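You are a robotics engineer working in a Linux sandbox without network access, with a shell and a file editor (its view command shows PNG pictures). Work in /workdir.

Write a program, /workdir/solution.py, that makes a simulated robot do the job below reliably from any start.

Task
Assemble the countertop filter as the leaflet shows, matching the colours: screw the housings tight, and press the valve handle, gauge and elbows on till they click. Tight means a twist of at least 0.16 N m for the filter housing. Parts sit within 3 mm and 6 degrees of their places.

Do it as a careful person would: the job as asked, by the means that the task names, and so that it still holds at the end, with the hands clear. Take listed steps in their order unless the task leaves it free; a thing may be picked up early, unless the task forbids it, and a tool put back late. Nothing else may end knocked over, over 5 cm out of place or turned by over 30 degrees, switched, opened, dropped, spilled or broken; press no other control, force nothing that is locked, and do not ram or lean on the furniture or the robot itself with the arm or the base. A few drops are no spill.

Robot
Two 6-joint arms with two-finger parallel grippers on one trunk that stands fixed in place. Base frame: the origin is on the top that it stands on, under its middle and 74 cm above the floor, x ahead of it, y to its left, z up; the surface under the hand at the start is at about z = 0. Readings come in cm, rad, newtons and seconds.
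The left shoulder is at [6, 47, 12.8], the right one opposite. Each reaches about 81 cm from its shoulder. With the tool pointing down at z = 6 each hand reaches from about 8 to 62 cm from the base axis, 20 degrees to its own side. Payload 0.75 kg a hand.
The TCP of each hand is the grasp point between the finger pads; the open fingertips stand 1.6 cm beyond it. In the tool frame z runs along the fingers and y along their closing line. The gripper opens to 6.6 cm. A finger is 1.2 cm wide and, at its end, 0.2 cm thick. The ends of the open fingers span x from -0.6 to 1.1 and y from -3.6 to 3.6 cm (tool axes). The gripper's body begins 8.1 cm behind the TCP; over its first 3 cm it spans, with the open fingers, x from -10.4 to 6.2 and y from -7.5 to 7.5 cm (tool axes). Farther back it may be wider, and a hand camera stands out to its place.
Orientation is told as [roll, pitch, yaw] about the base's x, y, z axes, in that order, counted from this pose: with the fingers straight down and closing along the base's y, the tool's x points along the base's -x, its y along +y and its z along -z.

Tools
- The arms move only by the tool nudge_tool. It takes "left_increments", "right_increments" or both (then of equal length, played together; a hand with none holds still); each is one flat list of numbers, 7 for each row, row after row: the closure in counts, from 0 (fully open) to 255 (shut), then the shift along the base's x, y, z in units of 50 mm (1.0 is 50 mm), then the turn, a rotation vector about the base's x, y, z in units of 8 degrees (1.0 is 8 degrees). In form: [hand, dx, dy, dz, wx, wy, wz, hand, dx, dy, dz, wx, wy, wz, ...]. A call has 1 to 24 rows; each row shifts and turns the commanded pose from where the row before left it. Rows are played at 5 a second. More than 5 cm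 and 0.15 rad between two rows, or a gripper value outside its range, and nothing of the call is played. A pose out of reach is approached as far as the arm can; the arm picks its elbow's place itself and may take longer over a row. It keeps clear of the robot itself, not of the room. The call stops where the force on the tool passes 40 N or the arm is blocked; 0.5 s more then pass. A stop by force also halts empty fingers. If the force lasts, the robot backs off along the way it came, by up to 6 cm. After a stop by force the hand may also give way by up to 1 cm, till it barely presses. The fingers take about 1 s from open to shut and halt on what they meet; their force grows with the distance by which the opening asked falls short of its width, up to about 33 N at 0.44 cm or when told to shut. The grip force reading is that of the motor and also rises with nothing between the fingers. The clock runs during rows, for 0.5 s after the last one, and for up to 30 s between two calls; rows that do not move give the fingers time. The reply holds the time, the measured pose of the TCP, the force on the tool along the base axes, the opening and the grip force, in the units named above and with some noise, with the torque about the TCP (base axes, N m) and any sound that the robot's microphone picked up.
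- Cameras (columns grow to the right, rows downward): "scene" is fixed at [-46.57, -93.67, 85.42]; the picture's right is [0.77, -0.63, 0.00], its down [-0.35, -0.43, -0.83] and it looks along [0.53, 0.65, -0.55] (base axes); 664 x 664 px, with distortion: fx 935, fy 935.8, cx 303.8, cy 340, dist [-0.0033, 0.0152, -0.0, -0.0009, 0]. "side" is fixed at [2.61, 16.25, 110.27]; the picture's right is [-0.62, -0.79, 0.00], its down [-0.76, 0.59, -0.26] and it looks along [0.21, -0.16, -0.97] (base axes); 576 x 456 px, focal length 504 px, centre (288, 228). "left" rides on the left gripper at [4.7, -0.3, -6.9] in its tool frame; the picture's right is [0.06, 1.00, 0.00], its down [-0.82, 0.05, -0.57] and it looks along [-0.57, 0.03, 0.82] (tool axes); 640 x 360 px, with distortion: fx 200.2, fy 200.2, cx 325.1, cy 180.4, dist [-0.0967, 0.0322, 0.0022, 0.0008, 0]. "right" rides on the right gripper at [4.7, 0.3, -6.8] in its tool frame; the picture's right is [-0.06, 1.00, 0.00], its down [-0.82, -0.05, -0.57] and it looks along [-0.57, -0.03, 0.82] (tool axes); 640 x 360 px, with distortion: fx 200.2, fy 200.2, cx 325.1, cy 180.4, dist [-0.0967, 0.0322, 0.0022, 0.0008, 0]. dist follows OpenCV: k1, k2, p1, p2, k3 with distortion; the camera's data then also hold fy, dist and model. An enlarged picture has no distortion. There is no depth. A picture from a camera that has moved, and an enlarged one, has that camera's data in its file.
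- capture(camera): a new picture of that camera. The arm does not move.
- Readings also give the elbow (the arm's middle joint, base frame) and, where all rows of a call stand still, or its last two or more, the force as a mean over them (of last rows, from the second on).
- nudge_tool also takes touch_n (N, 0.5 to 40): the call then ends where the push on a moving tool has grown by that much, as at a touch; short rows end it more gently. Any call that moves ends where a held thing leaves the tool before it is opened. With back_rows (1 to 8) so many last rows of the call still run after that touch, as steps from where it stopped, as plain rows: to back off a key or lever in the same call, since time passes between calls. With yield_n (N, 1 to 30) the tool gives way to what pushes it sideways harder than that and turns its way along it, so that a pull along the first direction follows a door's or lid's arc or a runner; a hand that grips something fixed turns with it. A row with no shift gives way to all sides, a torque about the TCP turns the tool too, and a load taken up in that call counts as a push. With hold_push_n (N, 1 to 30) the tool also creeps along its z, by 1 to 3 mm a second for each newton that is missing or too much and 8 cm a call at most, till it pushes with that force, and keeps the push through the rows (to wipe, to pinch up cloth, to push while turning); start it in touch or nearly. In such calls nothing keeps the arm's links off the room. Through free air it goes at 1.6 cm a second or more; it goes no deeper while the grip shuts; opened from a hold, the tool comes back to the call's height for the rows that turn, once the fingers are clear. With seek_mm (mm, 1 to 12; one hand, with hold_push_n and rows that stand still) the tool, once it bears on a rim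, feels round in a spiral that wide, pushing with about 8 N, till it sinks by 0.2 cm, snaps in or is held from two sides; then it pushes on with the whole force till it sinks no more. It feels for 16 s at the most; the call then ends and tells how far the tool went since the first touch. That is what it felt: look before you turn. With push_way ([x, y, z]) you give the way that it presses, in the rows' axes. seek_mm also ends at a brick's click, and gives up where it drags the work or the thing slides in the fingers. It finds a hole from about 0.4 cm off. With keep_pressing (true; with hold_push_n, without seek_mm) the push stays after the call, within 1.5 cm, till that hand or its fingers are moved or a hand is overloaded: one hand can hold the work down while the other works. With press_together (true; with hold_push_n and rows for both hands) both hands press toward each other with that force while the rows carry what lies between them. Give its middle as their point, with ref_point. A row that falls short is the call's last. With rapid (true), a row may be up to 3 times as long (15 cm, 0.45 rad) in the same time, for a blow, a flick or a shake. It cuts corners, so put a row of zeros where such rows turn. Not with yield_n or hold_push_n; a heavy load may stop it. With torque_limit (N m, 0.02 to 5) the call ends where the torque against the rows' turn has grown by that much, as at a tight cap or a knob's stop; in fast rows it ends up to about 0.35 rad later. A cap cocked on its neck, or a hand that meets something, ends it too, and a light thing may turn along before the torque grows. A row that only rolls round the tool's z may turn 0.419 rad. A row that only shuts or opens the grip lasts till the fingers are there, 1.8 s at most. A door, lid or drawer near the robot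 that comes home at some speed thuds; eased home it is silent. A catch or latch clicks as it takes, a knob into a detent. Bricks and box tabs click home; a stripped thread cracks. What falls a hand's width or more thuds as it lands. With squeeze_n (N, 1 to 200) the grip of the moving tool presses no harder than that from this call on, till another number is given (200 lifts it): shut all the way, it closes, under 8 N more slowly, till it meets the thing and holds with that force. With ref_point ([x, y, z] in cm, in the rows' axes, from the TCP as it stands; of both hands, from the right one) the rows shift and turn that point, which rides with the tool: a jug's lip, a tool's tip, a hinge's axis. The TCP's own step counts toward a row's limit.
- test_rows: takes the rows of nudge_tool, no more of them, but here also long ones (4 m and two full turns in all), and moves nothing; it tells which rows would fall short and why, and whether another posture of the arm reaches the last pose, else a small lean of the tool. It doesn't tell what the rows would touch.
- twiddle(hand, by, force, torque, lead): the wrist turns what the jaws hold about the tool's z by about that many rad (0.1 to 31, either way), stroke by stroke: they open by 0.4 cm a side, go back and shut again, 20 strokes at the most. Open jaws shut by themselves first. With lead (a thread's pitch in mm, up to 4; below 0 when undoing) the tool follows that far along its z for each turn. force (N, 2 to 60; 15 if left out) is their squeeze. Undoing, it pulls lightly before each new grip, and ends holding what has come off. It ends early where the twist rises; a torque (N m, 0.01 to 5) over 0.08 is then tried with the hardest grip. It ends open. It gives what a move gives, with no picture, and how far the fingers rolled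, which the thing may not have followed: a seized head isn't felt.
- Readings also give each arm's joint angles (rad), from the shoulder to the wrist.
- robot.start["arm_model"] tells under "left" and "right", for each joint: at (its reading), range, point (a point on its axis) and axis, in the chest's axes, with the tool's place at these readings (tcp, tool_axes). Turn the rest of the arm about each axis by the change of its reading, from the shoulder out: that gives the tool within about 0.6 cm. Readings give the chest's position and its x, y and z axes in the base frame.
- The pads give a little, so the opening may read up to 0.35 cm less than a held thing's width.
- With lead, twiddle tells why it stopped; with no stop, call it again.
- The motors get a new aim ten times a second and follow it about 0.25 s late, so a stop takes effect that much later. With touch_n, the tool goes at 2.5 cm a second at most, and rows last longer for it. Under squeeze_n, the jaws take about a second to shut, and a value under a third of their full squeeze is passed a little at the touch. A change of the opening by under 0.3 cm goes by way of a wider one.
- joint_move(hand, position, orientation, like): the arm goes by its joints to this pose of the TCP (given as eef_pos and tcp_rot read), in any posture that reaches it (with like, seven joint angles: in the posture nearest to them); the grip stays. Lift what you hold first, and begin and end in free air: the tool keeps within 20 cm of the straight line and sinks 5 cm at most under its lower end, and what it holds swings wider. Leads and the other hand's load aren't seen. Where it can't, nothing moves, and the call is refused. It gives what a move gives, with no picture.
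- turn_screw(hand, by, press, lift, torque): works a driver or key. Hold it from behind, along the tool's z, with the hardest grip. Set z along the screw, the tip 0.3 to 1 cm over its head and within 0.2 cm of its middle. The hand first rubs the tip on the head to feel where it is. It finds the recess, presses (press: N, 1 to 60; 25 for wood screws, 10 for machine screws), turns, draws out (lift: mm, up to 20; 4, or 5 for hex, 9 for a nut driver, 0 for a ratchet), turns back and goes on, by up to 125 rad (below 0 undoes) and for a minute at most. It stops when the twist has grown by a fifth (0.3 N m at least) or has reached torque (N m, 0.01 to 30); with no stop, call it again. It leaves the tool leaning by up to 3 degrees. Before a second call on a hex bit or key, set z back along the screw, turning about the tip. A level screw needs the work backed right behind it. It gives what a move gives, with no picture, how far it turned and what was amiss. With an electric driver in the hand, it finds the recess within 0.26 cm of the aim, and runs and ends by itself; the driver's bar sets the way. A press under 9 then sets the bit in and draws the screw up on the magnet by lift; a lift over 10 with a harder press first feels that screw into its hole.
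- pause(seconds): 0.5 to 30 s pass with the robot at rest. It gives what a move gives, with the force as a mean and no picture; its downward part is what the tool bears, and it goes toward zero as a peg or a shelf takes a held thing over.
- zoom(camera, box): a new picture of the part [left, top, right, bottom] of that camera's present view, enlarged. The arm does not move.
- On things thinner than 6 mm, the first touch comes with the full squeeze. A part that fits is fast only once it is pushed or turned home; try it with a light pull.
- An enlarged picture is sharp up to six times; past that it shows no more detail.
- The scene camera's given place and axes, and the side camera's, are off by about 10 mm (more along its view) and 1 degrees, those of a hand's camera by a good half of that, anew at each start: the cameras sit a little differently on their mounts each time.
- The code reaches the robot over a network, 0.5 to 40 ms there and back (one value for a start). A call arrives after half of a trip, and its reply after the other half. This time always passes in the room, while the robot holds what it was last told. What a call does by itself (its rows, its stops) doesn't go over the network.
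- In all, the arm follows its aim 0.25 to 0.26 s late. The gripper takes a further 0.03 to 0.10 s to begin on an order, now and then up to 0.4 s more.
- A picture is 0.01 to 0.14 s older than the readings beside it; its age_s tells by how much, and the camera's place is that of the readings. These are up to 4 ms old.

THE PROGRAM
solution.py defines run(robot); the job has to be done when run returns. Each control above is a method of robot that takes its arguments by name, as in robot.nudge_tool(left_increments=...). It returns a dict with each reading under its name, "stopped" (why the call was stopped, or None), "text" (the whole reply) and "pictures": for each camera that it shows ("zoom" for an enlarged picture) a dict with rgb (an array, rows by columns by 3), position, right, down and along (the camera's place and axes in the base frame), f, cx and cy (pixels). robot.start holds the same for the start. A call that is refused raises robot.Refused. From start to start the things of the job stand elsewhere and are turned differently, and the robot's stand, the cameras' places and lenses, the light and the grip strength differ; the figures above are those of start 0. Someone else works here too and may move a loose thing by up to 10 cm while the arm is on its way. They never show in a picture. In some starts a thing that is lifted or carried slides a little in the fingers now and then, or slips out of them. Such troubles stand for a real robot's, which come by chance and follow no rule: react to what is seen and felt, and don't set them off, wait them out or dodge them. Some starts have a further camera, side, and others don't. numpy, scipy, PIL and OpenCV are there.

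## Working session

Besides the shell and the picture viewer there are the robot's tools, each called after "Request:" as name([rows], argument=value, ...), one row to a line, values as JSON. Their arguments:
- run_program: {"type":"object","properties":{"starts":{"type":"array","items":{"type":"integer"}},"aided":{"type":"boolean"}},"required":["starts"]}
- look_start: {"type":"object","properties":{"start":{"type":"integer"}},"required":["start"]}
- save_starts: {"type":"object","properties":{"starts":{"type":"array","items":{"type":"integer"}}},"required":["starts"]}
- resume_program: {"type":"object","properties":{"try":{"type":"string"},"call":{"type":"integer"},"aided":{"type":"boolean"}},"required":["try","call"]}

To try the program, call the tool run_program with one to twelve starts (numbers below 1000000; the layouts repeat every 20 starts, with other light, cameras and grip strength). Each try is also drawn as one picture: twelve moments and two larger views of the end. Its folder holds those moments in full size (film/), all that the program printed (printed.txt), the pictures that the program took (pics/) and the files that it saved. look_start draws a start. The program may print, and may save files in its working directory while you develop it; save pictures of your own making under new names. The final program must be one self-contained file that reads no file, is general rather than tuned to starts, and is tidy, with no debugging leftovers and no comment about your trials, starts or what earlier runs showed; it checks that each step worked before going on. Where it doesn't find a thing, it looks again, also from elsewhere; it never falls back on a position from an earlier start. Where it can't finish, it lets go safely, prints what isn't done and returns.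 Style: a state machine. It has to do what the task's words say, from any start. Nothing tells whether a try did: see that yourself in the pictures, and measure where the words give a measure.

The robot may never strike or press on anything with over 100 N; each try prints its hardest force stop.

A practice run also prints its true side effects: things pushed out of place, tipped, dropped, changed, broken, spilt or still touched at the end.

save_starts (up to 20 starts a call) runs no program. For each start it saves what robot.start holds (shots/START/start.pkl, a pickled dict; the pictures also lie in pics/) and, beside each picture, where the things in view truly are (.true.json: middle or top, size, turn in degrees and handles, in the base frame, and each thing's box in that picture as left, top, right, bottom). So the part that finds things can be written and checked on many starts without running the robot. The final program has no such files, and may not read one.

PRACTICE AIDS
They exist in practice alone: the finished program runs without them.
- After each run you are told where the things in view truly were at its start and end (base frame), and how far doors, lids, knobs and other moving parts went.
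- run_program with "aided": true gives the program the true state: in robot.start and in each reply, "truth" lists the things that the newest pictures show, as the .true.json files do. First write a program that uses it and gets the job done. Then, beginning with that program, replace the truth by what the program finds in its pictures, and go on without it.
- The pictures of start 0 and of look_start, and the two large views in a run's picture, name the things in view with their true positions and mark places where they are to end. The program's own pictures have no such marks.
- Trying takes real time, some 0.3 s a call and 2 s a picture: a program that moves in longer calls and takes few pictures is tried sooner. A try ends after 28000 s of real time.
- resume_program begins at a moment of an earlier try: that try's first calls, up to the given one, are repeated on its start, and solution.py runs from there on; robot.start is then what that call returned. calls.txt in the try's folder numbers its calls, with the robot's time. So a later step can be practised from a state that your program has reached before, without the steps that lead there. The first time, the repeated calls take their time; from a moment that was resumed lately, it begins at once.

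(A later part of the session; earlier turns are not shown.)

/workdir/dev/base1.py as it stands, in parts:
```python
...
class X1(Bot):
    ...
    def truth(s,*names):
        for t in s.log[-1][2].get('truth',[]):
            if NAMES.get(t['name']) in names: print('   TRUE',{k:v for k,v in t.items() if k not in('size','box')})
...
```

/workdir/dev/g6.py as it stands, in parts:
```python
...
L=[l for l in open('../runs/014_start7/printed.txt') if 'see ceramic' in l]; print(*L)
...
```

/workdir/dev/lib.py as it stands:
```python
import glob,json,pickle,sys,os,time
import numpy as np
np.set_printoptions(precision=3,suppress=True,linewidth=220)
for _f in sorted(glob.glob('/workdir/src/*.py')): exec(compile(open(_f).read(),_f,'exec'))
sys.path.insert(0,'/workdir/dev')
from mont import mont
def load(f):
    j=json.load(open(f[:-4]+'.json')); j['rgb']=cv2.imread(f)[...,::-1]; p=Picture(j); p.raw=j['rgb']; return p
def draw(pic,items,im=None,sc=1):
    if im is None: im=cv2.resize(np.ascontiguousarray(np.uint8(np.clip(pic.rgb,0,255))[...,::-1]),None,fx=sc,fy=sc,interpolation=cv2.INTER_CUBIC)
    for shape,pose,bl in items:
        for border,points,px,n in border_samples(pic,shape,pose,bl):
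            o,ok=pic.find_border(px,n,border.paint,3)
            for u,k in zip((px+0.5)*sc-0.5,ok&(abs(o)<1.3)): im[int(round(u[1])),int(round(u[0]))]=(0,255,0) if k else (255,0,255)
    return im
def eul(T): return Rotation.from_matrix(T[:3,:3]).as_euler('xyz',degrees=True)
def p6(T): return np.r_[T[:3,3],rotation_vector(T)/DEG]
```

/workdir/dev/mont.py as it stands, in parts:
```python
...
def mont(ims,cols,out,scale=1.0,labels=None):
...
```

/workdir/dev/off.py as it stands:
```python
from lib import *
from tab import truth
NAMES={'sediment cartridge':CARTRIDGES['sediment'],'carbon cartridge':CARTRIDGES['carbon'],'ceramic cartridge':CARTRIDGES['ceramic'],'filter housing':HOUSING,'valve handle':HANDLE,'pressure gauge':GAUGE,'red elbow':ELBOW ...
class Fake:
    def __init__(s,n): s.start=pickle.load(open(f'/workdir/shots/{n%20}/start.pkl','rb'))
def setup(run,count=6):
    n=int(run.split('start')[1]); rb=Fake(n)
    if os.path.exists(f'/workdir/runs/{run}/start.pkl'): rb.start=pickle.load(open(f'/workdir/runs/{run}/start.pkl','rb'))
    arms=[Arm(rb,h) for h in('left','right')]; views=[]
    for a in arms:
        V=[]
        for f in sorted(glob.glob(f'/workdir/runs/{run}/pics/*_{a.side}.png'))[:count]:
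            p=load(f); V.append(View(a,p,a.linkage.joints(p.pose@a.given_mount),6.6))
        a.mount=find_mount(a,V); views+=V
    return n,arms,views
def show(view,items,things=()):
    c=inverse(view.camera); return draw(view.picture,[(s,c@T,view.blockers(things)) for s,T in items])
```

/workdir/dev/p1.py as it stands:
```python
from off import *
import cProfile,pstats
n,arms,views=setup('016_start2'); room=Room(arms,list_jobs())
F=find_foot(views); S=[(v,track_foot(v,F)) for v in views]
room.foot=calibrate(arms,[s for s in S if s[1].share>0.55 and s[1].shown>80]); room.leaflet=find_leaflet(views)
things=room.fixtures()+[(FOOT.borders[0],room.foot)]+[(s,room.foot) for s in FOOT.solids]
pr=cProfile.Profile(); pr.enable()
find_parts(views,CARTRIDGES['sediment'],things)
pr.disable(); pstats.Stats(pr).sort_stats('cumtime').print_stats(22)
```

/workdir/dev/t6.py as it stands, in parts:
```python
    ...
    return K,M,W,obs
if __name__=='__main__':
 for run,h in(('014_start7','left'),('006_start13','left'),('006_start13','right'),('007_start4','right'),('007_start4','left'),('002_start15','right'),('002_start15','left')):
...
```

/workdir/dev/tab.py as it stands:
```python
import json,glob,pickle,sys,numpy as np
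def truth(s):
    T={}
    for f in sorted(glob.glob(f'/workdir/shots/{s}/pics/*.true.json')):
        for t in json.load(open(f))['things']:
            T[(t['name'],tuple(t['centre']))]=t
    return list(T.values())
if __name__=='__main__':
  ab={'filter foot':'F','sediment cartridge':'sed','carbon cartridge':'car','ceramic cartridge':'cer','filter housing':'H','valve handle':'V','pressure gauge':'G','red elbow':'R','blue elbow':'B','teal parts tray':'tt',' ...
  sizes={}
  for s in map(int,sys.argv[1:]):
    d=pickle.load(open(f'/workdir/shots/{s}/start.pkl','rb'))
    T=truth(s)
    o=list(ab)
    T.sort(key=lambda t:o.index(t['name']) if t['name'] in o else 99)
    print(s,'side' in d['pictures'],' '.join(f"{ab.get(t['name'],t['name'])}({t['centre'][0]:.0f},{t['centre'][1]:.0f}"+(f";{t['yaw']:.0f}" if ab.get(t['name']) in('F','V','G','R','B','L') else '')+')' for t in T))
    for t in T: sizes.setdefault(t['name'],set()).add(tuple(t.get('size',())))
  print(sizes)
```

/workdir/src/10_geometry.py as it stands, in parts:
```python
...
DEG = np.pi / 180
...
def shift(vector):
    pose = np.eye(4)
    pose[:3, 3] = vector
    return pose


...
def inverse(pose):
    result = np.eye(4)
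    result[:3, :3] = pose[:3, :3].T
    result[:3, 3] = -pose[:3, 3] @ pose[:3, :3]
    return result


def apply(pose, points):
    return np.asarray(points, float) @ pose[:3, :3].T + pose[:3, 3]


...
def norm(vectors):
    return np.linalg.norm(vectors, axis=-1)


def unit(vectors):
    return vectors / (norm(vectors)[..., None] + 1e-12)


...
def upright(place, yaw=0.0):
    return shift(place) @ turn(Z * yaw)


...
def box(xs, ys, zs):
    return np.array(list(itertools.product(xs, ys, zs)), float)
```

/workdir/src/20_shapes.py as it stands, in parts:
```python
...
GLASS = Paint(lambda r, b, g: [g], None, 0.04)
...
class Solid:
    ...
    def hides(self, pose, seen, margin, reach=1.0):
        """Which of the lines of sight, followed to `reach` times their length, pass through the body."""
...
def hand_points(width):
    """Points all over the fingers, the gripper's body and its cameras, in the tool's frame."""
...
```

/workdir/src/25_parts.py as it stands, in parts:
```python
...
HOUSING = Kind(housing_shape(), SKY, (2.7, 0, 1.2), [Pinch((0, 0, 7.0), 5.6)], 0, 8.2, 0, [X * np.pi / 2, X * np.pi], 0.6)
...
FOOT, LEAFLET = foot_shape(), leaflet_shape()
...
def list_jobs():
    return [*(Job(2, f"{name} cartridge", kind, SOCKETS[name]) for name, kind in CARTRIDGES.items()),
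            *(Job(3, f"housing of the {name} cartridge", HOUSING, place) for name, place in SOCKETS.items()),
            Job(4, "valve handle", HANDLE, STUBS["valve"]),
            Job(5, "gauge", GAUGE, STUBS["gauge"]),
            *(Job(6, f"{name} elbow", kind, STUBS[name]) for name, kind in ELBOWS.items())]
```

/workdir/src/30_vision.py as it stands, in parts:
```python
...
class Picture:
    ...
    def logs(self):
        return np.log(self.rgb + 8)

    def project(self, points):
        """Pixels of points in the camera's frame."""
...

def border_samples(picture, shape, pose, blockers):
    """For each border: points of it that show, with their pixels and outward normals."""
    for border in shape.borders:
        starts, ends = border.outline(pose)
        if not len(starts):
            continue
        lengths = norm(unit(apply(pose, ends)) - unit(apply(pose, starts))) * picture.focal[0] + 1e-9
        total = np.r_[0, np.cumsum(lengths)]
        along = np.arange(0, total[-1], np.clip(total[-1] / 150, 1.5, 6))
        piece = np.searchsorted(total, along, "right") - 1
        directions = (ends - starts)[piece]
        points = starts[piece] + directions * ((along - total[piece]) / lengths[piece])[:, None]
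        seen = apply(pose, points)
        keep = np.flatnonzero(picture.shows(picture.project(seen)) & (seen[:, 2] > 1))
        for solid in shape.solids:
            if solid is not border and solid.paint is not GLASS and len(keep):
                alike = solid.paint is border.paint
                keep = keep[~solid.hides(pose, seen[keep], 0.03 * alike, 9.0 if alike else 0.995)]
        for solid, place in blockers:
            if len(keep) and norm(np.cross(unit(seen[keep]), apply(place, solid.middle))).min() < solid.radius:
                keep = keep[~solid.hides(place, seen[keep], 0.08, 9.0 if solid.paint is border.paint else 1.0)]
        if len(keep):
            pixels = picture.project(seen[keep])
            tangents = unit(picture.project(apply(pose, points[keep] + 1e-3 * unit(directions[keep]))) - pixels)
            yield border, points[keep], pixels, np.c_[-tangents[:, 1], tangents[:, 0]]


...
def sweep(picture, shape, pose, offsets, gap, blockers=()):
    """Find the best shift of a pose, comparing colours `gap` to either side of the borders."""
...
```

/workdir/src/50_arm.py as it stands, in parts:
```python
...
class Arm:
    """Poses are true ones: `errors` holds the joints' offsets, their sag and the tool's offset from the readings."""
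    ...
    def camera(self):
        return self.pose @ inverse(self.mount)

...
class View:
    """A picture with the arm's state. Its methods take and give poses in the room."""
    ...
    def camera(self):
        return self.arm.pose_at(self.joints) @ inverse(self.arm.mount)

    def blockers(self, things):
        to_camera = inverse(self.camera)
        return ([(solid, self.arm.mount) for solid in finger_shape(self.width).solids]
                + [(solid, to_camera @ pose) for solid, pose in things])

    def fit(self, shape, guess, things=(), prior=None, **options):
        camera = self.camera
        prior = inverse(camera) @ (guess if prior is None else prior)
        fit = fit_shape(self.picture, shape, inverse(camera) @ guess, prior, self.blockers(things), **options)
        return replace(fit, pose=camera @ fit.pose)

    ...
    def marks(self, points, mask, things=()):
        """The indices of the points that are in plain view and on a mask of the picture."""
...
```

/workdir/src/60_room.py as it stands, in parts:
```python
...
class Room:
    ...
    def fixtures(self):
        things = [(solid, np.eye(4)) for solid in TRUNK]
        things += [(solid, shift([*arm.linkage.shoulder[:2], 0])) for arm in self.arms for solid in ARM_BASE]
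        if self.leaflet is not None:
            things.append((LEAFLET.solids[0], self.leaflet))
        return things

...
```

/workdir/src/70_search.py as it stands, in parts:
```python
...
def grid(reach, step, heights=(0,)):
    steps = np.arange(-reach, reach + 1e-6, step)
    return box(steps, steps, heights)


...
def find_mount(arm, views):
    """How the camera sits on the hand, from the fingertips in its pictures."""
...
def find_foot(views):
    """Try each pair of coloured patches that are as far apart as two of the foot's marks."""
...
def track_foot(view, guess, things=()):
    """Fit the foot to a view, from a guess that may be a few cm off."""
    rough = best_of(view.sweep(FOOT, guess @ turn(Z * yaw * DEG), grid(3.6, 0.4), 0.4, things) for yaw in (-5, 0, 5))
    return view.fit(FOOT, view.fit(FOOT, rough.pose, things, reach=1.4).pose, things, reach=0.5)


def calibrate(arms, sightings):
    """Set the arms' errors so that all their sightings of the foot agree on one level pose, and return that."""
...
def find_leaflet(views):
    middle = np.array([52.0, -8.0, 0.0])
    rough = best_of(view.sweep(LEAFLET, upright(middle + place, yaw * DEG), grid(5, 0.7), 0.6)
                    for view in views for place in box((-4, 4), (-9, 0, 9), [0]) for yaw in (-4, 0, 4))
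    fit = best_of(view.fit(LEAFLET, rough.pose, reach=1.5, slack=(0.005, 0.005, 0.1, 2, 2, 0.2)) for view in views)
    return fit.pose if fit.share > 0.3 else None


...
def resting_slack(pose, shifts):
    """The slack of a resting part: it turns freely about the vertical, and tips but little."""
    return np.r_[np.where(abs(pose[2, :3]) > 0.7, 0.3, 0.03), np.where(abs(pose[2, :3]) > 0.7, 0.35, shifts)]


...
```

```bash
cd /workdir/dev; cat base1.py; echo ------; cat g5.py; echo -----; cat g6.py; python3 - <<'E'
from off import *
rb=Fake(0); a=Arm(rb,'left'); L=a.linkage; print(L.limits,L.upper,L.fore,L.tool,L.crook,L.shoulder); print(len(hand_points(6.6)))
E
```

```text
import sys; sys.path.insert(0,'/workdir/dev')
from lib import *
from base0 import Bot,Rdown
def T_of(p,R):
    T=shift(p); T[:3,:3]=R; return T
def qread(b,K,h): return np.array(b.last[h+'_joint angles'])[MOVING_JOINTS]*K.signs
SH=dict(sediment=cartridge_shape(WHITE),carbon=cartridge_shape(BLACK),ceramic=cartridge_shape(ORANGE),housing=housing_shape(),valve=handle_shape(),gauge=gauge_shape(),red=elbow_shape(RED),blue=elbow_shape(BLUE)); FOOT=foot_shape()
NAMES={'sediment cartridge':'sediment','carbon cartridge':'carbon','ceramic cartridge':'ceramic','filter housing':'housing','valve handle':'valve','pressure gauge':'gauge','red elbow':'red','blue elbow':'blue','filter foot':'foot'}
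def true_pose(t):
    k=NAMES[t['name']]; T=upright([*t['centre'][:2],t['foot_top_z'][0]+(3 if k=='foot' else 0)],t['yaw']*DEG)
    return T@shift(Y*0.53) if k in('red','blue') else T
def grid(pic,shape,T,offs,bl=()):
    sc=np.zeros(len(offs))
    for border,P,px,n in border_samples(pic,shape,T,bl):
        P,n=P[::2],n[::2]; uv=pic.project(apply(T,P)[None]+offs[:,None])
        i=cv2.remap(pic.logs,np.float32(uv-2*n),None,1); o=cv2.remap(pic.logs,np.float32(uv+2*n),None,1)
        sc+=border.weight*(np.clip(border.paint.contrast(i,o),0,2)*border.paint.covers(i)*pic.shows(uv)).sum(1)
    return shift(offs[sc.argmax()])@T
class X1(Bot):
    def __init__(s,robot):
        super().__init__(robot); s.n=0
        st=robot.start
        if 'arm_model' in st and st['time']==0:
            s.T={}
            for t in st['truth']:
                if t['name'] in NAMES: s.T.setdefault(NAMES[t['name']],[]).append(true_pose(t))
            s.M={};s.M0={}
            for h in('left','right'):
                p=Picture(st['pictures'][h]); M=inverse(p.pose)@T_of(*s.pose(h)); s.M0[h]=M; F=finger_shape(6.6); g=np.arange(-1.5,1.51,0.15)
                G=grid(p,F,M,box(g,g,g)); r=fit_shape([p],F,G,reach=0.25,slack=(.008,.008,.008,1,1,1)); s.M[h]=r.pose; print(h,r.share,p6(inverse(M)@r.pose))
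            s.W={h:s.T['foot'][0] for h in s.M}; s.held={'left':None,'right':None}
    def keep(s): pickle.dump({k:v for k,v in s.__dict__.items() if k not in('r','log','last')},open(f'state{len(s.log)-1}.pkl','wb')); print('KEPT at call',len(s.log)-1)
    def restore(s,f): s.__dict__.update(pickle.load(open(f,'rb')))
    def Tp(s,h): return T_of(*s.pose(h))
    def go(s,h,T,**k): return s.to(h,T[:3,3],T[:3,:3],**k)
    def fix(s,h,T,gain=1,**k):
        C=s.Tp(h); return s.to(h,s.cmd[h][0]+gain*(T[:3,3]-C[:3,3]),turn(gain*rotation_vector(T@inverse(C)))[:3,:3]@s.cmd[h][1],still=1,**k)
    def sync(s,h): s.cmd[h]=list(s.pose(h))
    def fingers(s,h): return [(x,s.M[h]) for x in finger_shape(s.last[h+'_width']).solids]
    def cam(s,h): return s.Tp(h)@inverse(s.M[h])
    def pic(s,h): return Picture(s.call('capture',camera=h)['pictures'][h])
    def zoom(s,h,p,pts,m=8):
        uv=p.project(pts); lo=np.clip(uv.min(0)-m,0,p.size);hi=np.clip(uv.max(0)+m,0,p.size)
        return Picture(s.call('zoom',camera=h,box=[int(x) for x in(*lo,*hi)])['pictures']['zoom'])
    def show(s,pics,items,tag):
        s.n+=1; mont([draw(p,items) for p in pics],2,f'o{s.n:03d}_{tag}.png')
    def see(s,h,k,T,coarse=True):
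        p=s.pic(h); S=SH[k]; G=inverse(s.cam(h))@T; bl=s.fingers(h)
        if coarse: g=np.arange(-2.4,2.41,0.15); G=grid(p,S,G,box(g,g,[-1,0,1]),bl)
        r=fit_shape([p],S,G,bl,reach=0.4,slack=(.03,.03,.2,2,2,1)); z=s.zoom(h,p,apply(r.pose,np.vstack([x.points for x in S.solids])))
        r=fit_shape([z],S,r.pose,bl,reach=0.2,slack=(.04,.04,.2,2,2,1)); s.show([p,z],[(S,r.pose,bl)],k); T=s.cam(h)@r.pose
        print(' see',k,T[:3,3],eul(T),round(r.share,2),r.count); return T
    def pick(s,h,k,T,yaw,tilt,ztip,up,opening=0,px=0.2):
        G=shift(Z*ztip)@turn(Z*(yaw*DEG-yaw_of(T)))@turn(-Y*tilt*DEG)@POINT_DOWN@shift([-px,0,-1.6])
        A=shift(Z*up)@T@G; s.to(h,np.r_[s.cmd[h][0][:2],max(20,s.cmd[h][0][2])]); s.to(h,np.r_[A[:2,3],20],A[:3,:3],grip=opening); s.go(h,A,still=2)
        for i,u in enumerate((up*0.75,0,0)):
            T=s.see(h,k,T,i==0); s.fix(h,T@shift(Z*u)@G)
        T=s.see(h,k,T,False); print('  grasp err',p6(inverse(T@G)@s.Tp(h))); H=inverse(s.Tp(h))@T
        r=s.to(h,grip=255,still=2,squeeze_n=200); print('  width',r[h+'_width'],r[h+'_grip_force'])
        s.by(h,[0,0,4],still=2); s.held[h]=[k,H]; s.inhand(h)
    def inhand(s,h):
        k,H=s.held[h]; T=s.see(h,k,s.Tp(h)@H,False); H2=inverse(s.Tp(h))@T; print('  in hand change',p6(inverse(H)@H2),'bottom at',H2[:3,3],'axis',H2[:3,2]); s.held[h][1]=H2
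    def rel(s,h,seat,first=False,zoom=True):
        p=s.pic(h); k,H=s.held[h]; S=SH[k]; bl=s.fingers(h); P=s.M[h]@H; pics=[p]
        if zoom: pics.append(s.zoom(h,p,apply(P,np.vstack([x.points for x in S.solids])),12))
        a=fit_shape(pics[-1:],S,P,bl,reach=0.25,slack=(.03,.03,.03,.3,.3,.3)); s.held[h][1]=inverse(s.M[h])@a.pose
        b2=bl+[(x,a.pose) for x in S.solids]; G=inverse(s.cam(h))@s.W[h]
        if first: G=fit_shape([p],FOOT,G,b2,reach=2).pose
        f=fit_shape(pics,FOOT,G,b2,reach=0.5); s.W[h]=s.cam(h)@f.pose; s.show(pics,[(S,a.pose,bl),(FOOT,f.pose,b2)],k+'rel')
        E=inverse(f.pose@seat)@a.pose; print(' rel',k,E[:3,3],eul(E),'sh',round(a.share,2),round(f.share,2),f.count,'slip',p6(inverse(H)@s.held[h][1]).round(2),'F',s.last[h+'_ft_force'],'e',s.err(h)[:3].round(2)); return E
    def over(s,h,seat,ups,free_yaw=None):
        k,H=s.held[h]
        if free_yaw is not None: seat=seat@turn(Z*(free_yaw*DEG-yaw_of(s.W[h]@seat@inverse(H)@POINT_DOWN)))
        goal=lambda u:s.W[h]@seat@shift(Z*u)@inverse(s.held[h][1])
        A=goal(ups[0]); z=goal(8)[2,3]; s.to(h,np.r_[s.cmd[h][0][:2],z]); s.to(h,np.r_[A[:2,3],z],A[:3,:3]); s.go(h,A,still=2)
        for i,u in enumerate(ups[1:]):
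            s.rel(h,seat,i==0); s.fix(h,goal(u))
        return seat,s.rel(h,seat)
    def brief(s,r): print('   >',r['stopped'],[l for l in r['text'].split('\n') if not l.startswith(('left_','right_','chest','time','left joints','right joints'))])
    def truth(s,*names):
        for t in s.log[-1][2].get('truth',[]):
            if NAMES.get(t['name']) in names: print('   TRUE',{k:v for k,v in t.items() if k not in('size','box')})
    def foot(s,h,extra=(),first=False,tag='foot'):
        p=s.pic(h); G=inverse(s.cam(h))@s.W[h]; bl=s.fingers(h)+[(x,G@T) for k,T in extra for x in SH[k].solids]
        if first: G=fit_shape([p],FOOT,G,bl,reach=2).pose
        f=fit_shape([p],FOOT,G,bl,reach=0.6); s.W[h]=s.cam(h)@f.pose; s.show([p],[(FOOT,f.pose,bl)],tag); E=inverse(s.W[h])@s.Tp(h)
        print(' tool in foot',E[:3,3],E[:3,2],round(f.share,2),'F',s.last[h+'_ft_force'],'T',s.last[h+'_wrist_torque'],'spin',s.last[h+'_joint angles'][-1],'w',s.last[h+'_width'],'t',s.last['time']); return E
    def wristfix(s,h,seat,u):
        P=s.Tp(h)@s.held[h][1]; goal=apply(s.W[h]@seat,Z*u); d=goal-P[:3,3]; w=apply(s.Tp(h),-Z*20); arm=P[:3,3]-w
        rot=np.cross(-Z,d)/-arm[2]; dz=d[2]-np.cross(rot,arm)[2]
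        A=T_of(*s.cmd[h]); return s.go(h,shift(Z*dz)@turn_about(apply(A,-Z*20),rot)@A,still=1,n=2)
    def press(s,h,F,**k):
        K=s.K[h]; A=T_of(*s.cmd[h]); q=K.joints(A); tip=lambda q:apply(K.pose(q),Z*1.5)[2]
        dq=-F*np.array([(tip(q+1e-4*e)-tip(q))/1e-2 for e in np.eye(6)])/[43,200,190,50,37,15]
        return s.go(h,K.pose(q+dq),still=2,step=0.5,**k)
    def insert(s,h,seat,top,rest,free_yaw=None,forces=(8,8,8)):
        k=s.held[h][0]; seat,E=s.over(h,seat,[top+3,top+1.8],free_yaw)
        for u in(1.0,0.45): s.wristfix(h,seat,top+u); E=s.rel(h,seat)
        for i in range(4):
            if norm(E[:2,3])<0.06: break
            s.wristfix(h,seat,E[2,3]); E=s.rel(h,seat)
        s.keep(); s.brief(s.wristfix(h,seat,top-0.5)); E=s.rel(h,seat); s.truth(k)
        s.brief(s.by(h,[0,0,rest-E[2,3]],still=2,step=0.4)); E=s.rel(h,seat); s.truth(k); A=T_of(*s.cmd[h])
        for F in forces: s.brief(s.press(h,F)); s.rel(h,seat); s.truth(k)
        s.go(h,A,still=1); s.rel(h,seat); s.brief(s.to(h,grip=max(0,255*(1-(s.last[h+'_width']+1.5)/6.6)),still=3)); s.by(h,[0,0,6]); s.foot(h); s.truth(k)
------
from geo import *
import pickle
def model(p):
    g=type('P',(),p)
    return {'collar':lathe(0,0,(0,g.rc),(g.hc,g.rc)),'ctop':circ(0,0,g.hc,g.rc),'cin':circ(0,0,g.hc,g.ri),'lid':circ(0,0,g.zt,g.rl),'lin':circ(0,0,g.zl,g.rli),'tube':lathe(0,0,(g.hc,g.rb),(g.zt,g.rl))}
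par=dict(rc=2.78,hc=1.6,ri=2.37,zl=8.9,zt=9.3,rl=2.65,rli=2.39,rb=2.6)
F=[('011_start4',7,(30.4,-33.72,.1)),('011_start4',10,(30.4,-33.72,.1)),('011_start4',13,(30.35,-33.72,.1)),('011_start4',21,(30.1,-33.7,3.4)),('007_start4',114,(9.4,-29.5,0)),('007_start4',120,(9.11,-28.07,0))]
views=[];Ts=[]
for r,n,c in F:
    v=V(f'../runs/{r}/pics/{n:03d}_zoom.png'); R=v.R.T; T=np.r_[Rot.from_matrix(R@Rot.from_rotvec([0,-.024 if n<100 else .03 if n<115 else .065,0]).as_matrix()).as_rotvec(),R@(np.array(c)-v.p)]
    L=np.log(v.fl+8); b=cv2.GaussianBlur(L[...,0]-L[...,2],(0,0),2)
    Q=circ(0,0,1.6,2.56); g=np.arange(-3,3.01,0.05); G=np.stack(np.meshgrid(g,g,[0]),-1).reshape(-1,3)@v.R
    def sc(Q):
        uv=v.proj((tocam(T,Q)[None]+G[:,None]).reshape(-1,3)).reshape(len(G),-1,2).astype(np.float32)
        return np.concatenate([cv2.remap(b,u,None,1,borderValue=-1).mean(1) for u in np.array_split(uv,8)])
    if n==114: T[3:]+=G[(sc(Q)-0.5*sc(circ(0,0,1.6,3.0))-0.5*sc(circ(0,0,1.6,2.1))).argmax()]
    views.append(v);Ts.append(T)
par,Ts=bundle(views,Ts,par,model,fixed=list(par),ranges=(7,6),thr=3,cols=2,sc=1.3)
par,Ts=bundle(views,Ts,par,model,fixed=['zt'],ranges=(6,5,4,3,3),thr=3,cols=2,sc=1.3)
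for v,T in zip(views,Ts): print(v.p+v.R@T[3:],(v.R@Rot.from_rotvec(T[:3]).as_matrix())[:,2])
pickle.dump((F,Ts),open('hfit.pkl','wb'))
-----
from geo import *
import sys,lib
def model(p):
    g=type('P',(),p)
    return {'body':lathe(0,0,(0,g.rb),(g.hb,1.8),(g.h,1.8)),'top':circ(0,0,g.h,1.8),'ch':circ(0,0,g.h,g.rc)}
par=dict(rb=1.8,hb=0.15,h=8.2,rc=0.92)
fs=sorted(glob.glob('../runs/014_start7/pics/*zoom.png'))[-13:-6]; views=[V(f) for f in fs]
import re
L=[l for l in open('../runs/014_start7/printed.txt') if 'see ceramic' in l]; print(*L)
P=[np.array(re.search(r'\[(.*?)\]',l).group(1).split(),float) for l in L][1:]
st=pickle.load(open('../runs/014_start7/state154.pkl','rb')); M,M0=st['M']['left'],st['M0']['left']
Ts=[]
for v,p in zip(views,P):
    C=lib.shift(v.p);C[:3,:3]=v.R; T=lib.inverse(C@M0@lib.inverse(M))@lib.shift(p); Ts.append(np.r_[lib.rotation_vector(T),T[:3,3]])
T=M@st['held']['left'][1]; Ts+=[np.r_[lib.rotation_vector(T),T[:3,3]]]*2; views=views[:6]
par,Ts=bundle(views,Ts,par,model,fixed=list(par),ranges=(12,9,6),thr=5,cols=2,sc=1.3)
par,Ts=bundle(views,Ts,par,model,fixed=['hb'],ranges=(6,5,4,3,3),thr=5,cols=3,sc=0.9)
for v,T in zip(views,Ts): print(v.p+v.R@T[3:],(v.R@Rot.from_rotvec(T[:3]).as_matrix())[:,2])
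pickle.dump((fs,Ts),open('cfit.pkl','wb'))
[[-3.054  3.054]
 [-1.815  1.222]
 [ 0.035  3.107]
 [-3.054  3.054]
 [-1.833  2.199]
 [-3.054  3.054]] 30.589534157943632 30.00311650478996 19.97531977215884 0.19587166058859132 [ 6.01 47.02 12.8 ]
347
```

```bash
cd /workdir && python3 - <<'E'
import re
s=open('src/10_geometry.py').read()
s=s.replace('''    return np.linalg.norm(vectors, axis=-1)
''','''    return np.sqrt(np.square(vectors).sum(-1))
''')
open('src/10_geometry.py','w').write(s)
s=open('src/30_vision.py').read()
s=s.replace('''def border_samples(picture, shape, pose, blockers):
    """For each border: points of it that show, with their pixels and outward normals."""
    for border in shape.borders:''','''def border_samples(picture, shape, pose, blockers):
    """For each border: points of it that show, with their pixels and outward normals."""
    bodies = [*((solid, pose) for solid in shape.solids if solid.paint is not GLASS), *blockers]
    middles = np.reshape([apply(place, solid.middle) for solid, place in bodies], (-1, 3))
    grazing = np.square(middles).sum(1) - np.square([solid.radius for solid, _ in bodies])
    for border in shape.borders:''')
a=s.index('        for solid in shape.solids:\n            if solid is not border'); b=s.index('        if len(keep):\n            pixels = picture.project(seen[keep])')
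s=s[:a]+'''        for solid, place in itertools.compress(bodies, (np.square(unit(seen[keep]) @ middles.T) > grazing).any(0)):
            alike = solid.paint is border.paint
            if solid is not border or place is not pose:
                keep = keep[~solid.hides(place, seen[keep], 0.03 * alike if place is pose else 0.08, 9.0 if alike else 0.995)]
'''+s[b:]
open('src/30_vision.py','w').write(s)
E
cd dev; timeout 300 python3 -u p1.py 2>&1 | cut -c1-150 | head -30
cat > t10.py <<'E'
from off import *
def prep(run):
    f=f'/tmp/prep_{run}.pkl'; n,arms,views=setup(run); room=Room(arms,list_jobs())
    if os.path.exists(f): room.foot,room.leaflet,arms[0].errors,arms[1].errors=pickle.load(open(f,'rb'))
    else:
        F=find_foot(views); S=[(v,track_foot(v,F)) for v in views]
        room.foot=calibrate(arms,[s for s in S if s[1].share>0.55 and s[1].shown>80]); room.leaflet=find_leaflet(views)
        pickle.dump((room.foot,room.leaflet,arms[0].errors,arms[1].errors),open(f,'wb'))
    return n,room,views,room.fixtures()+[(FOOT.borders[0],room.foot)]+[(s,room.foot) for s in FOOT.solids]
def crop(v,shape,pose,things,size=200,r=None,pts=None):
    c=inverse(v.camera); uv=v.picture.project(apply(c@pose,shape.points if pts is None else pts)); m=(uv.min(0)+uv.max(0))/2; h=max(np.ptp(uv,axis=0).max()/2+5,12)
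    im=draw(v.picture,[(shape,c@pose,v.blockers(things))],sc=3); return cv2.resize(cv2.getRectSubPix(im,(int(6*h),int(6*h)),tuple(map(float,3*m))),(size,size),interpolation=cv2.INTER_AREA)
if __name__=='__main__':
  ims=[]
  for run in sys.argv[1:]:
    n,room,views,things=prep(run)
    for t in truth(n%20):
        if t['name']!='filter housing': continue
        P=shift(np.r_[t['centre'][:2],t['centre'][2]-4.65])
        for v in views:
            if norm((v.camera-P)[:2,3])>1.3*v.camera[2,3]+4: continue
            f=v.sweep(HOUSING.shape,P,grid(1.6,0.2),0.2,things); g=v.fit(HOUSING.shape,f.pose,things,reach=.3,slack=resting_slack(P,.6))
            if g.expected>30:
                im=crop(v,HOUSING.shape,g.pose,things,260); cv2.putText(im,f'{f.share:.2f} {g.share:.2f}',(2,14),0,0.5,(0,0,0),1); ims.append(im)
  mont(ims,7,'/workdir/v/a.png')
E
timeout 500 python3 -u t10.py 016_start1 016_start2
```

```text
         16425488 function calls (16403934 primitive calls) in 26.862 seconds

   Ordered by: cumulative time
   List reduced from 241 to 22 due to restriction <22>

   ncalls  tottime  percall  cumtime  percall filename:lineno(function)
        1    0.001    0.001   26.862   26.862 /workdir/src/70_search.py:148(find_parts)
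       42    0.005    0.000   24.584    0.585 /workdir/src/70_search.py:138(confirm)
      904    0.015    0.000   24.423    0.027 /workdir/src/50_arm.py:183(fit)
      904    0.616    0.001   24.069    0.027 /workdir/src/30_vision.py:141(fit_shape)
     4150    0.545    0.000   19.627    0.005 /workdir/src/30_vision.py:124(match_borders)
    22173    1.681    0.000   12.504    0.001 /workdir/src/30_vision.py:56(border_samples)
16531/8286    0.008    0.000   12.314    0.001 {built-in method builtins.max}
       94    0.000    0.000   12.312    0.131 /workdir/src/30_vision.py:105(best_of)
      494    0.002    0.000   12.307    0.025 /workdir/src/70_search.py:142(<genexpr>)
    58966    1.878    0.000    3.465    0.000 /workdir/src/30_vision.py:20(project)
   102044    2.433    0.000    3.384    0.000 /workdir/src/20_shapes.py:78(hides)
    16437    1.200    0.000    2.545    0.000 /workdir/src/30_vision.py:38(find_border)
    46278    0.372    0.000    2.273    0.000 /workdir/src/30_vision.py:29(rays)
       12    0.039    0.003    2.271    0.189 /workdir/src/70_search.py:111(propose)
      286    0.006    0.000    1.831    0.006 /workdir/src/50_arm.py:189(sweep)
   592984    1.718    0.000    1.718    0.000 {method 'reduce' of 'numpy.ufunc' objects}
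      286    0.104    0.000    1.691    0.006 /workdir/src/30_vision.py:109(sweep)
    15128    0.489    0.000    1.519    0.000 /workdir/src/10_geometry.py:38(rotation_vector)
```

View /workdir/v/a.png

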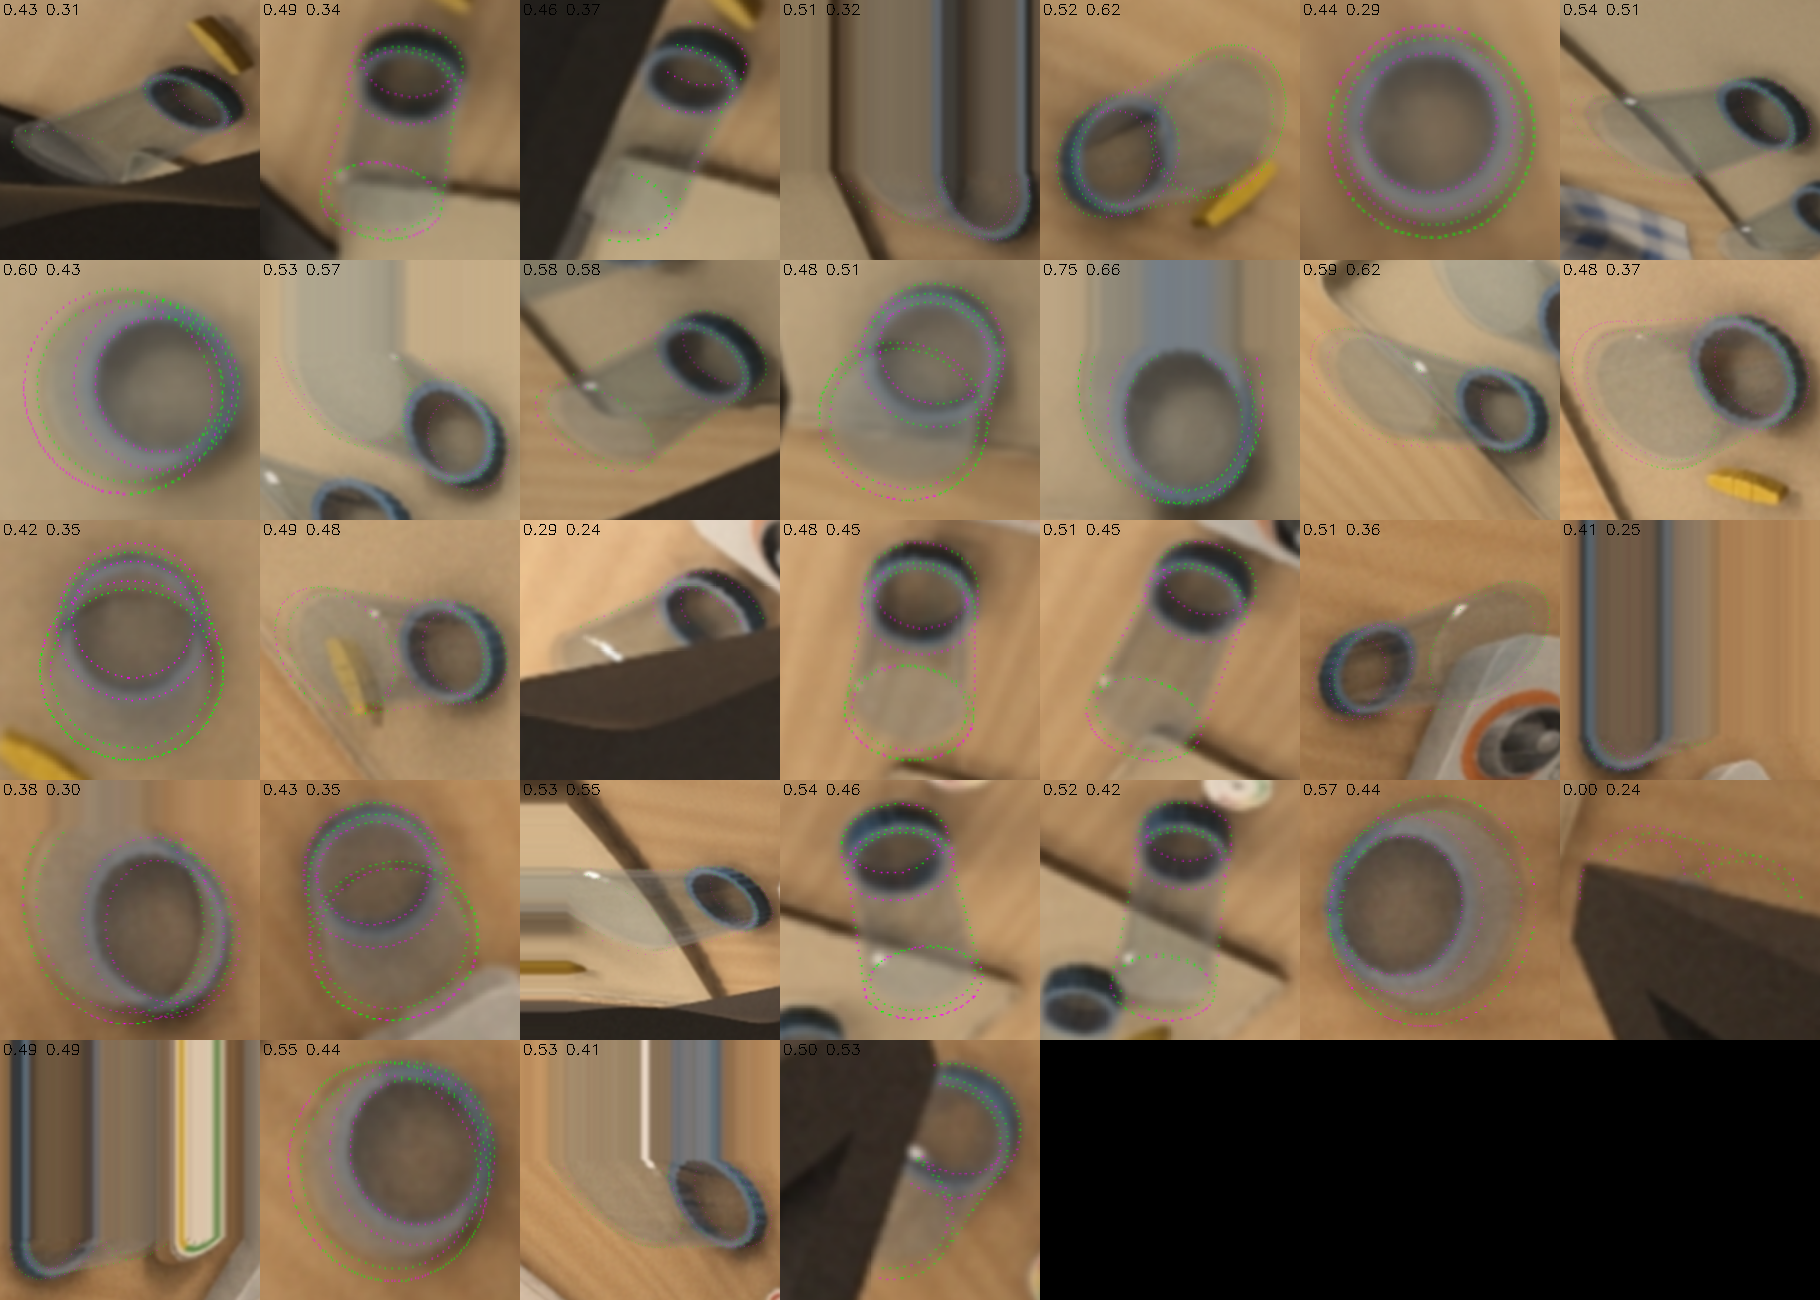

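```bash
cd /workdir/dev; cat > t11.py <<'E'
from t10 import *
PTS=box(np.arange(-14,14.1,1),[-6,-2.6,-1.0,6.3],[0])
def plate(v,F):
    P=apply(F,PTS); k=v.marks(P,np.ones(v.picture.size[::-1],bool))
    if len(k)<15: return None
    uv=np.rint(v.picture.project(apply(inverse(v.camera),P[k]))).astype(int); L=v.picture.logs[uv[:,1],uv[:,0]]
    return np.median(np.c_[L[:,0]-L[:,1],L[:,2]-L[:,1],L[:,1]],0)
for run in ['016_start%d'%i for i in range(4)]:
    n,room,views,things=prep(run)
    for side in 0,6: print(run,*[p.round(2) for p in(plate(v,room.foot) for v in views[side:side+6]) if p is not None])
for n in range(20):
    rb=Fake(n); t=[t for t in truth(n) if t['name']=='filter foot'][0]; F=upright([*t['centre'][:2],3],t['yaw']*DEG); o=[]
    for h in 'left','right':
        a=Arm(rb,h); v=View(a,a.lens,a.joints,6.6); a.mount=find_mount(a,[v]); f=track_foot(v,F); p=plate(v,f.pose); o+=[round(f.share,2),None if p is None else p.round(2)]
    print(n,*o)
E
timeout 500 python3 -u t11.py
```

```text
016_start0 [ 0.06 -0.11  5.11] [ 0.06 -0.11  5.17] [ 0.06 -0.11  5.17] [ 0.06 -0.11  5.12] [ 0.05 -0.1   5.17] [ 0.06 -0.11  5.17]
016_start0 [ 0.03 -0.05  5.09] [ 0.02 -0.05  5.18] [ 0.03 -0.05  5.24] [ 0.02 -0.05  5.12] [ 0.02 -0.05  5.08] [ 0.03 -0.06  5.14]
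016_start1 [ 0.03 -0.09  4.96] [ 0.03 -0.08  5.04] [ 0.03 -0.09  4.97] [ 0.03 -0.09  4.98] [ 0.03 -0.09  5.02]
016_start1 [ 0.04 -0.09  4.8 ] [ 0.03 -0.08  4.99] [ 0.03 -0.09  4.96] [ 0.03 -0.09  4.93] [ 0.04 -0.09  4.88] [ 0.04 -0.09  4.96]
016_start2 [ 0.05 -0.08  5.2 ] [ 0.06 -0.09  5.24] [ 0.06 -0.08  5.21] [ 0.06 -0.08  5.24] [ 0.05 -0.08  5.15] [ 0.05 -0.08  5.14]
016_start2 [ 0.09 -0.12  5.07] [ 0.08 -0.11  5.01] [ 0.08 -0.12  5.09] [ 0.09 -0.12  5.  ] [ 0.08 -0.12  5.  ] [ 0.09 -0.12  4.95]
016_start3 [ 0.04 -0.09  4.96] [ 0.04 -0.09  5.01] [ 0.05 -0.08  5.05] [ 0.04 -0.08  5.02] [ 0.04 -0.08  5.05]
016_start3 [ 0.04 -0.1   4.8 ] [ 0.04 -0.1   4.94] [ 0.04 -0.11  4.82] [ 0.04 -0.1   4.89] [ 0.04 -0.11  4.88]
0 0.74 [ 0.06 -0.11  5.11] 0.9 [ 0.02 -0.05  5.09]
1 0.7 [ 0.03 -0.09  4.97] 0.8 [ 0.04 -0.09  4.8 ]
2 0.82 [ 0.05 -0.08  5.2 ] 0.88 [ 0.09 -0.12  5.08]
3 0.81 [ 0.04 -0.09  4.96] 0.87 [ 0.04 -0.1   4.8 ]
4 0.75 [-0.01 -0.04  5.02] 0.82 [-0.01 -0.04  4.99]
5 0.73 [ 0.02 -0.06  5.01] 0.0 None
6 0.75 [ 0.   -0.07  4.96] 0.86 [ 0.03 -0.08  4.93]
7 0.72 [-0.02 -0.03  5.15] 0.93 [-0.04 -0.02  5.12]
8 0.78 [-0.02 -0.04  5.01] 0.77 [-0.04 -0.02  5.05]
9 0.83 [ 0.05 -0.12  4.94] 0.86 [ 0.02 -0.07  4.75]
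10 0.81 [-0.01 -0.06  5.02] 0.87 [ 0.01 -0.07  5.05]
11 0.86 [ 0.01 -0.06  4.96] 0.95 [ 0.04 -0.09  4.91]
12 0.83 [ 0.09 -0.13  4.94] 0.87 [ 0.04 -0.1   4.91]
13 0.84 [ 0.03 -0.1   5.03] 0.9 [-0.02 -0.08  4.96]
14 0.81 [ 0.01 -0.07  4.8 ] 0.89 [-0.01 -0.08  5.27]
15 0.83 [ 0.04 -0.09  4.95] 0.91 [ 0.1  -0.14  4.94]
16 0.84 [ 0.03 -0.08  5.09] 0.87 [ 0.01 -0.06  5.14]
17 0.82 [ 0.01 -0.06  5.18] 0.95 [ 0.02 -0.06  4.97]
18 0.9 [-0.   -0.04  4.89] 0.95 [ 0.   -0.05  4.9 ]
19 0.84 [ 0.01 -0.05  4.84] 0.92 [ 0.03 -0.08  5.03]
```

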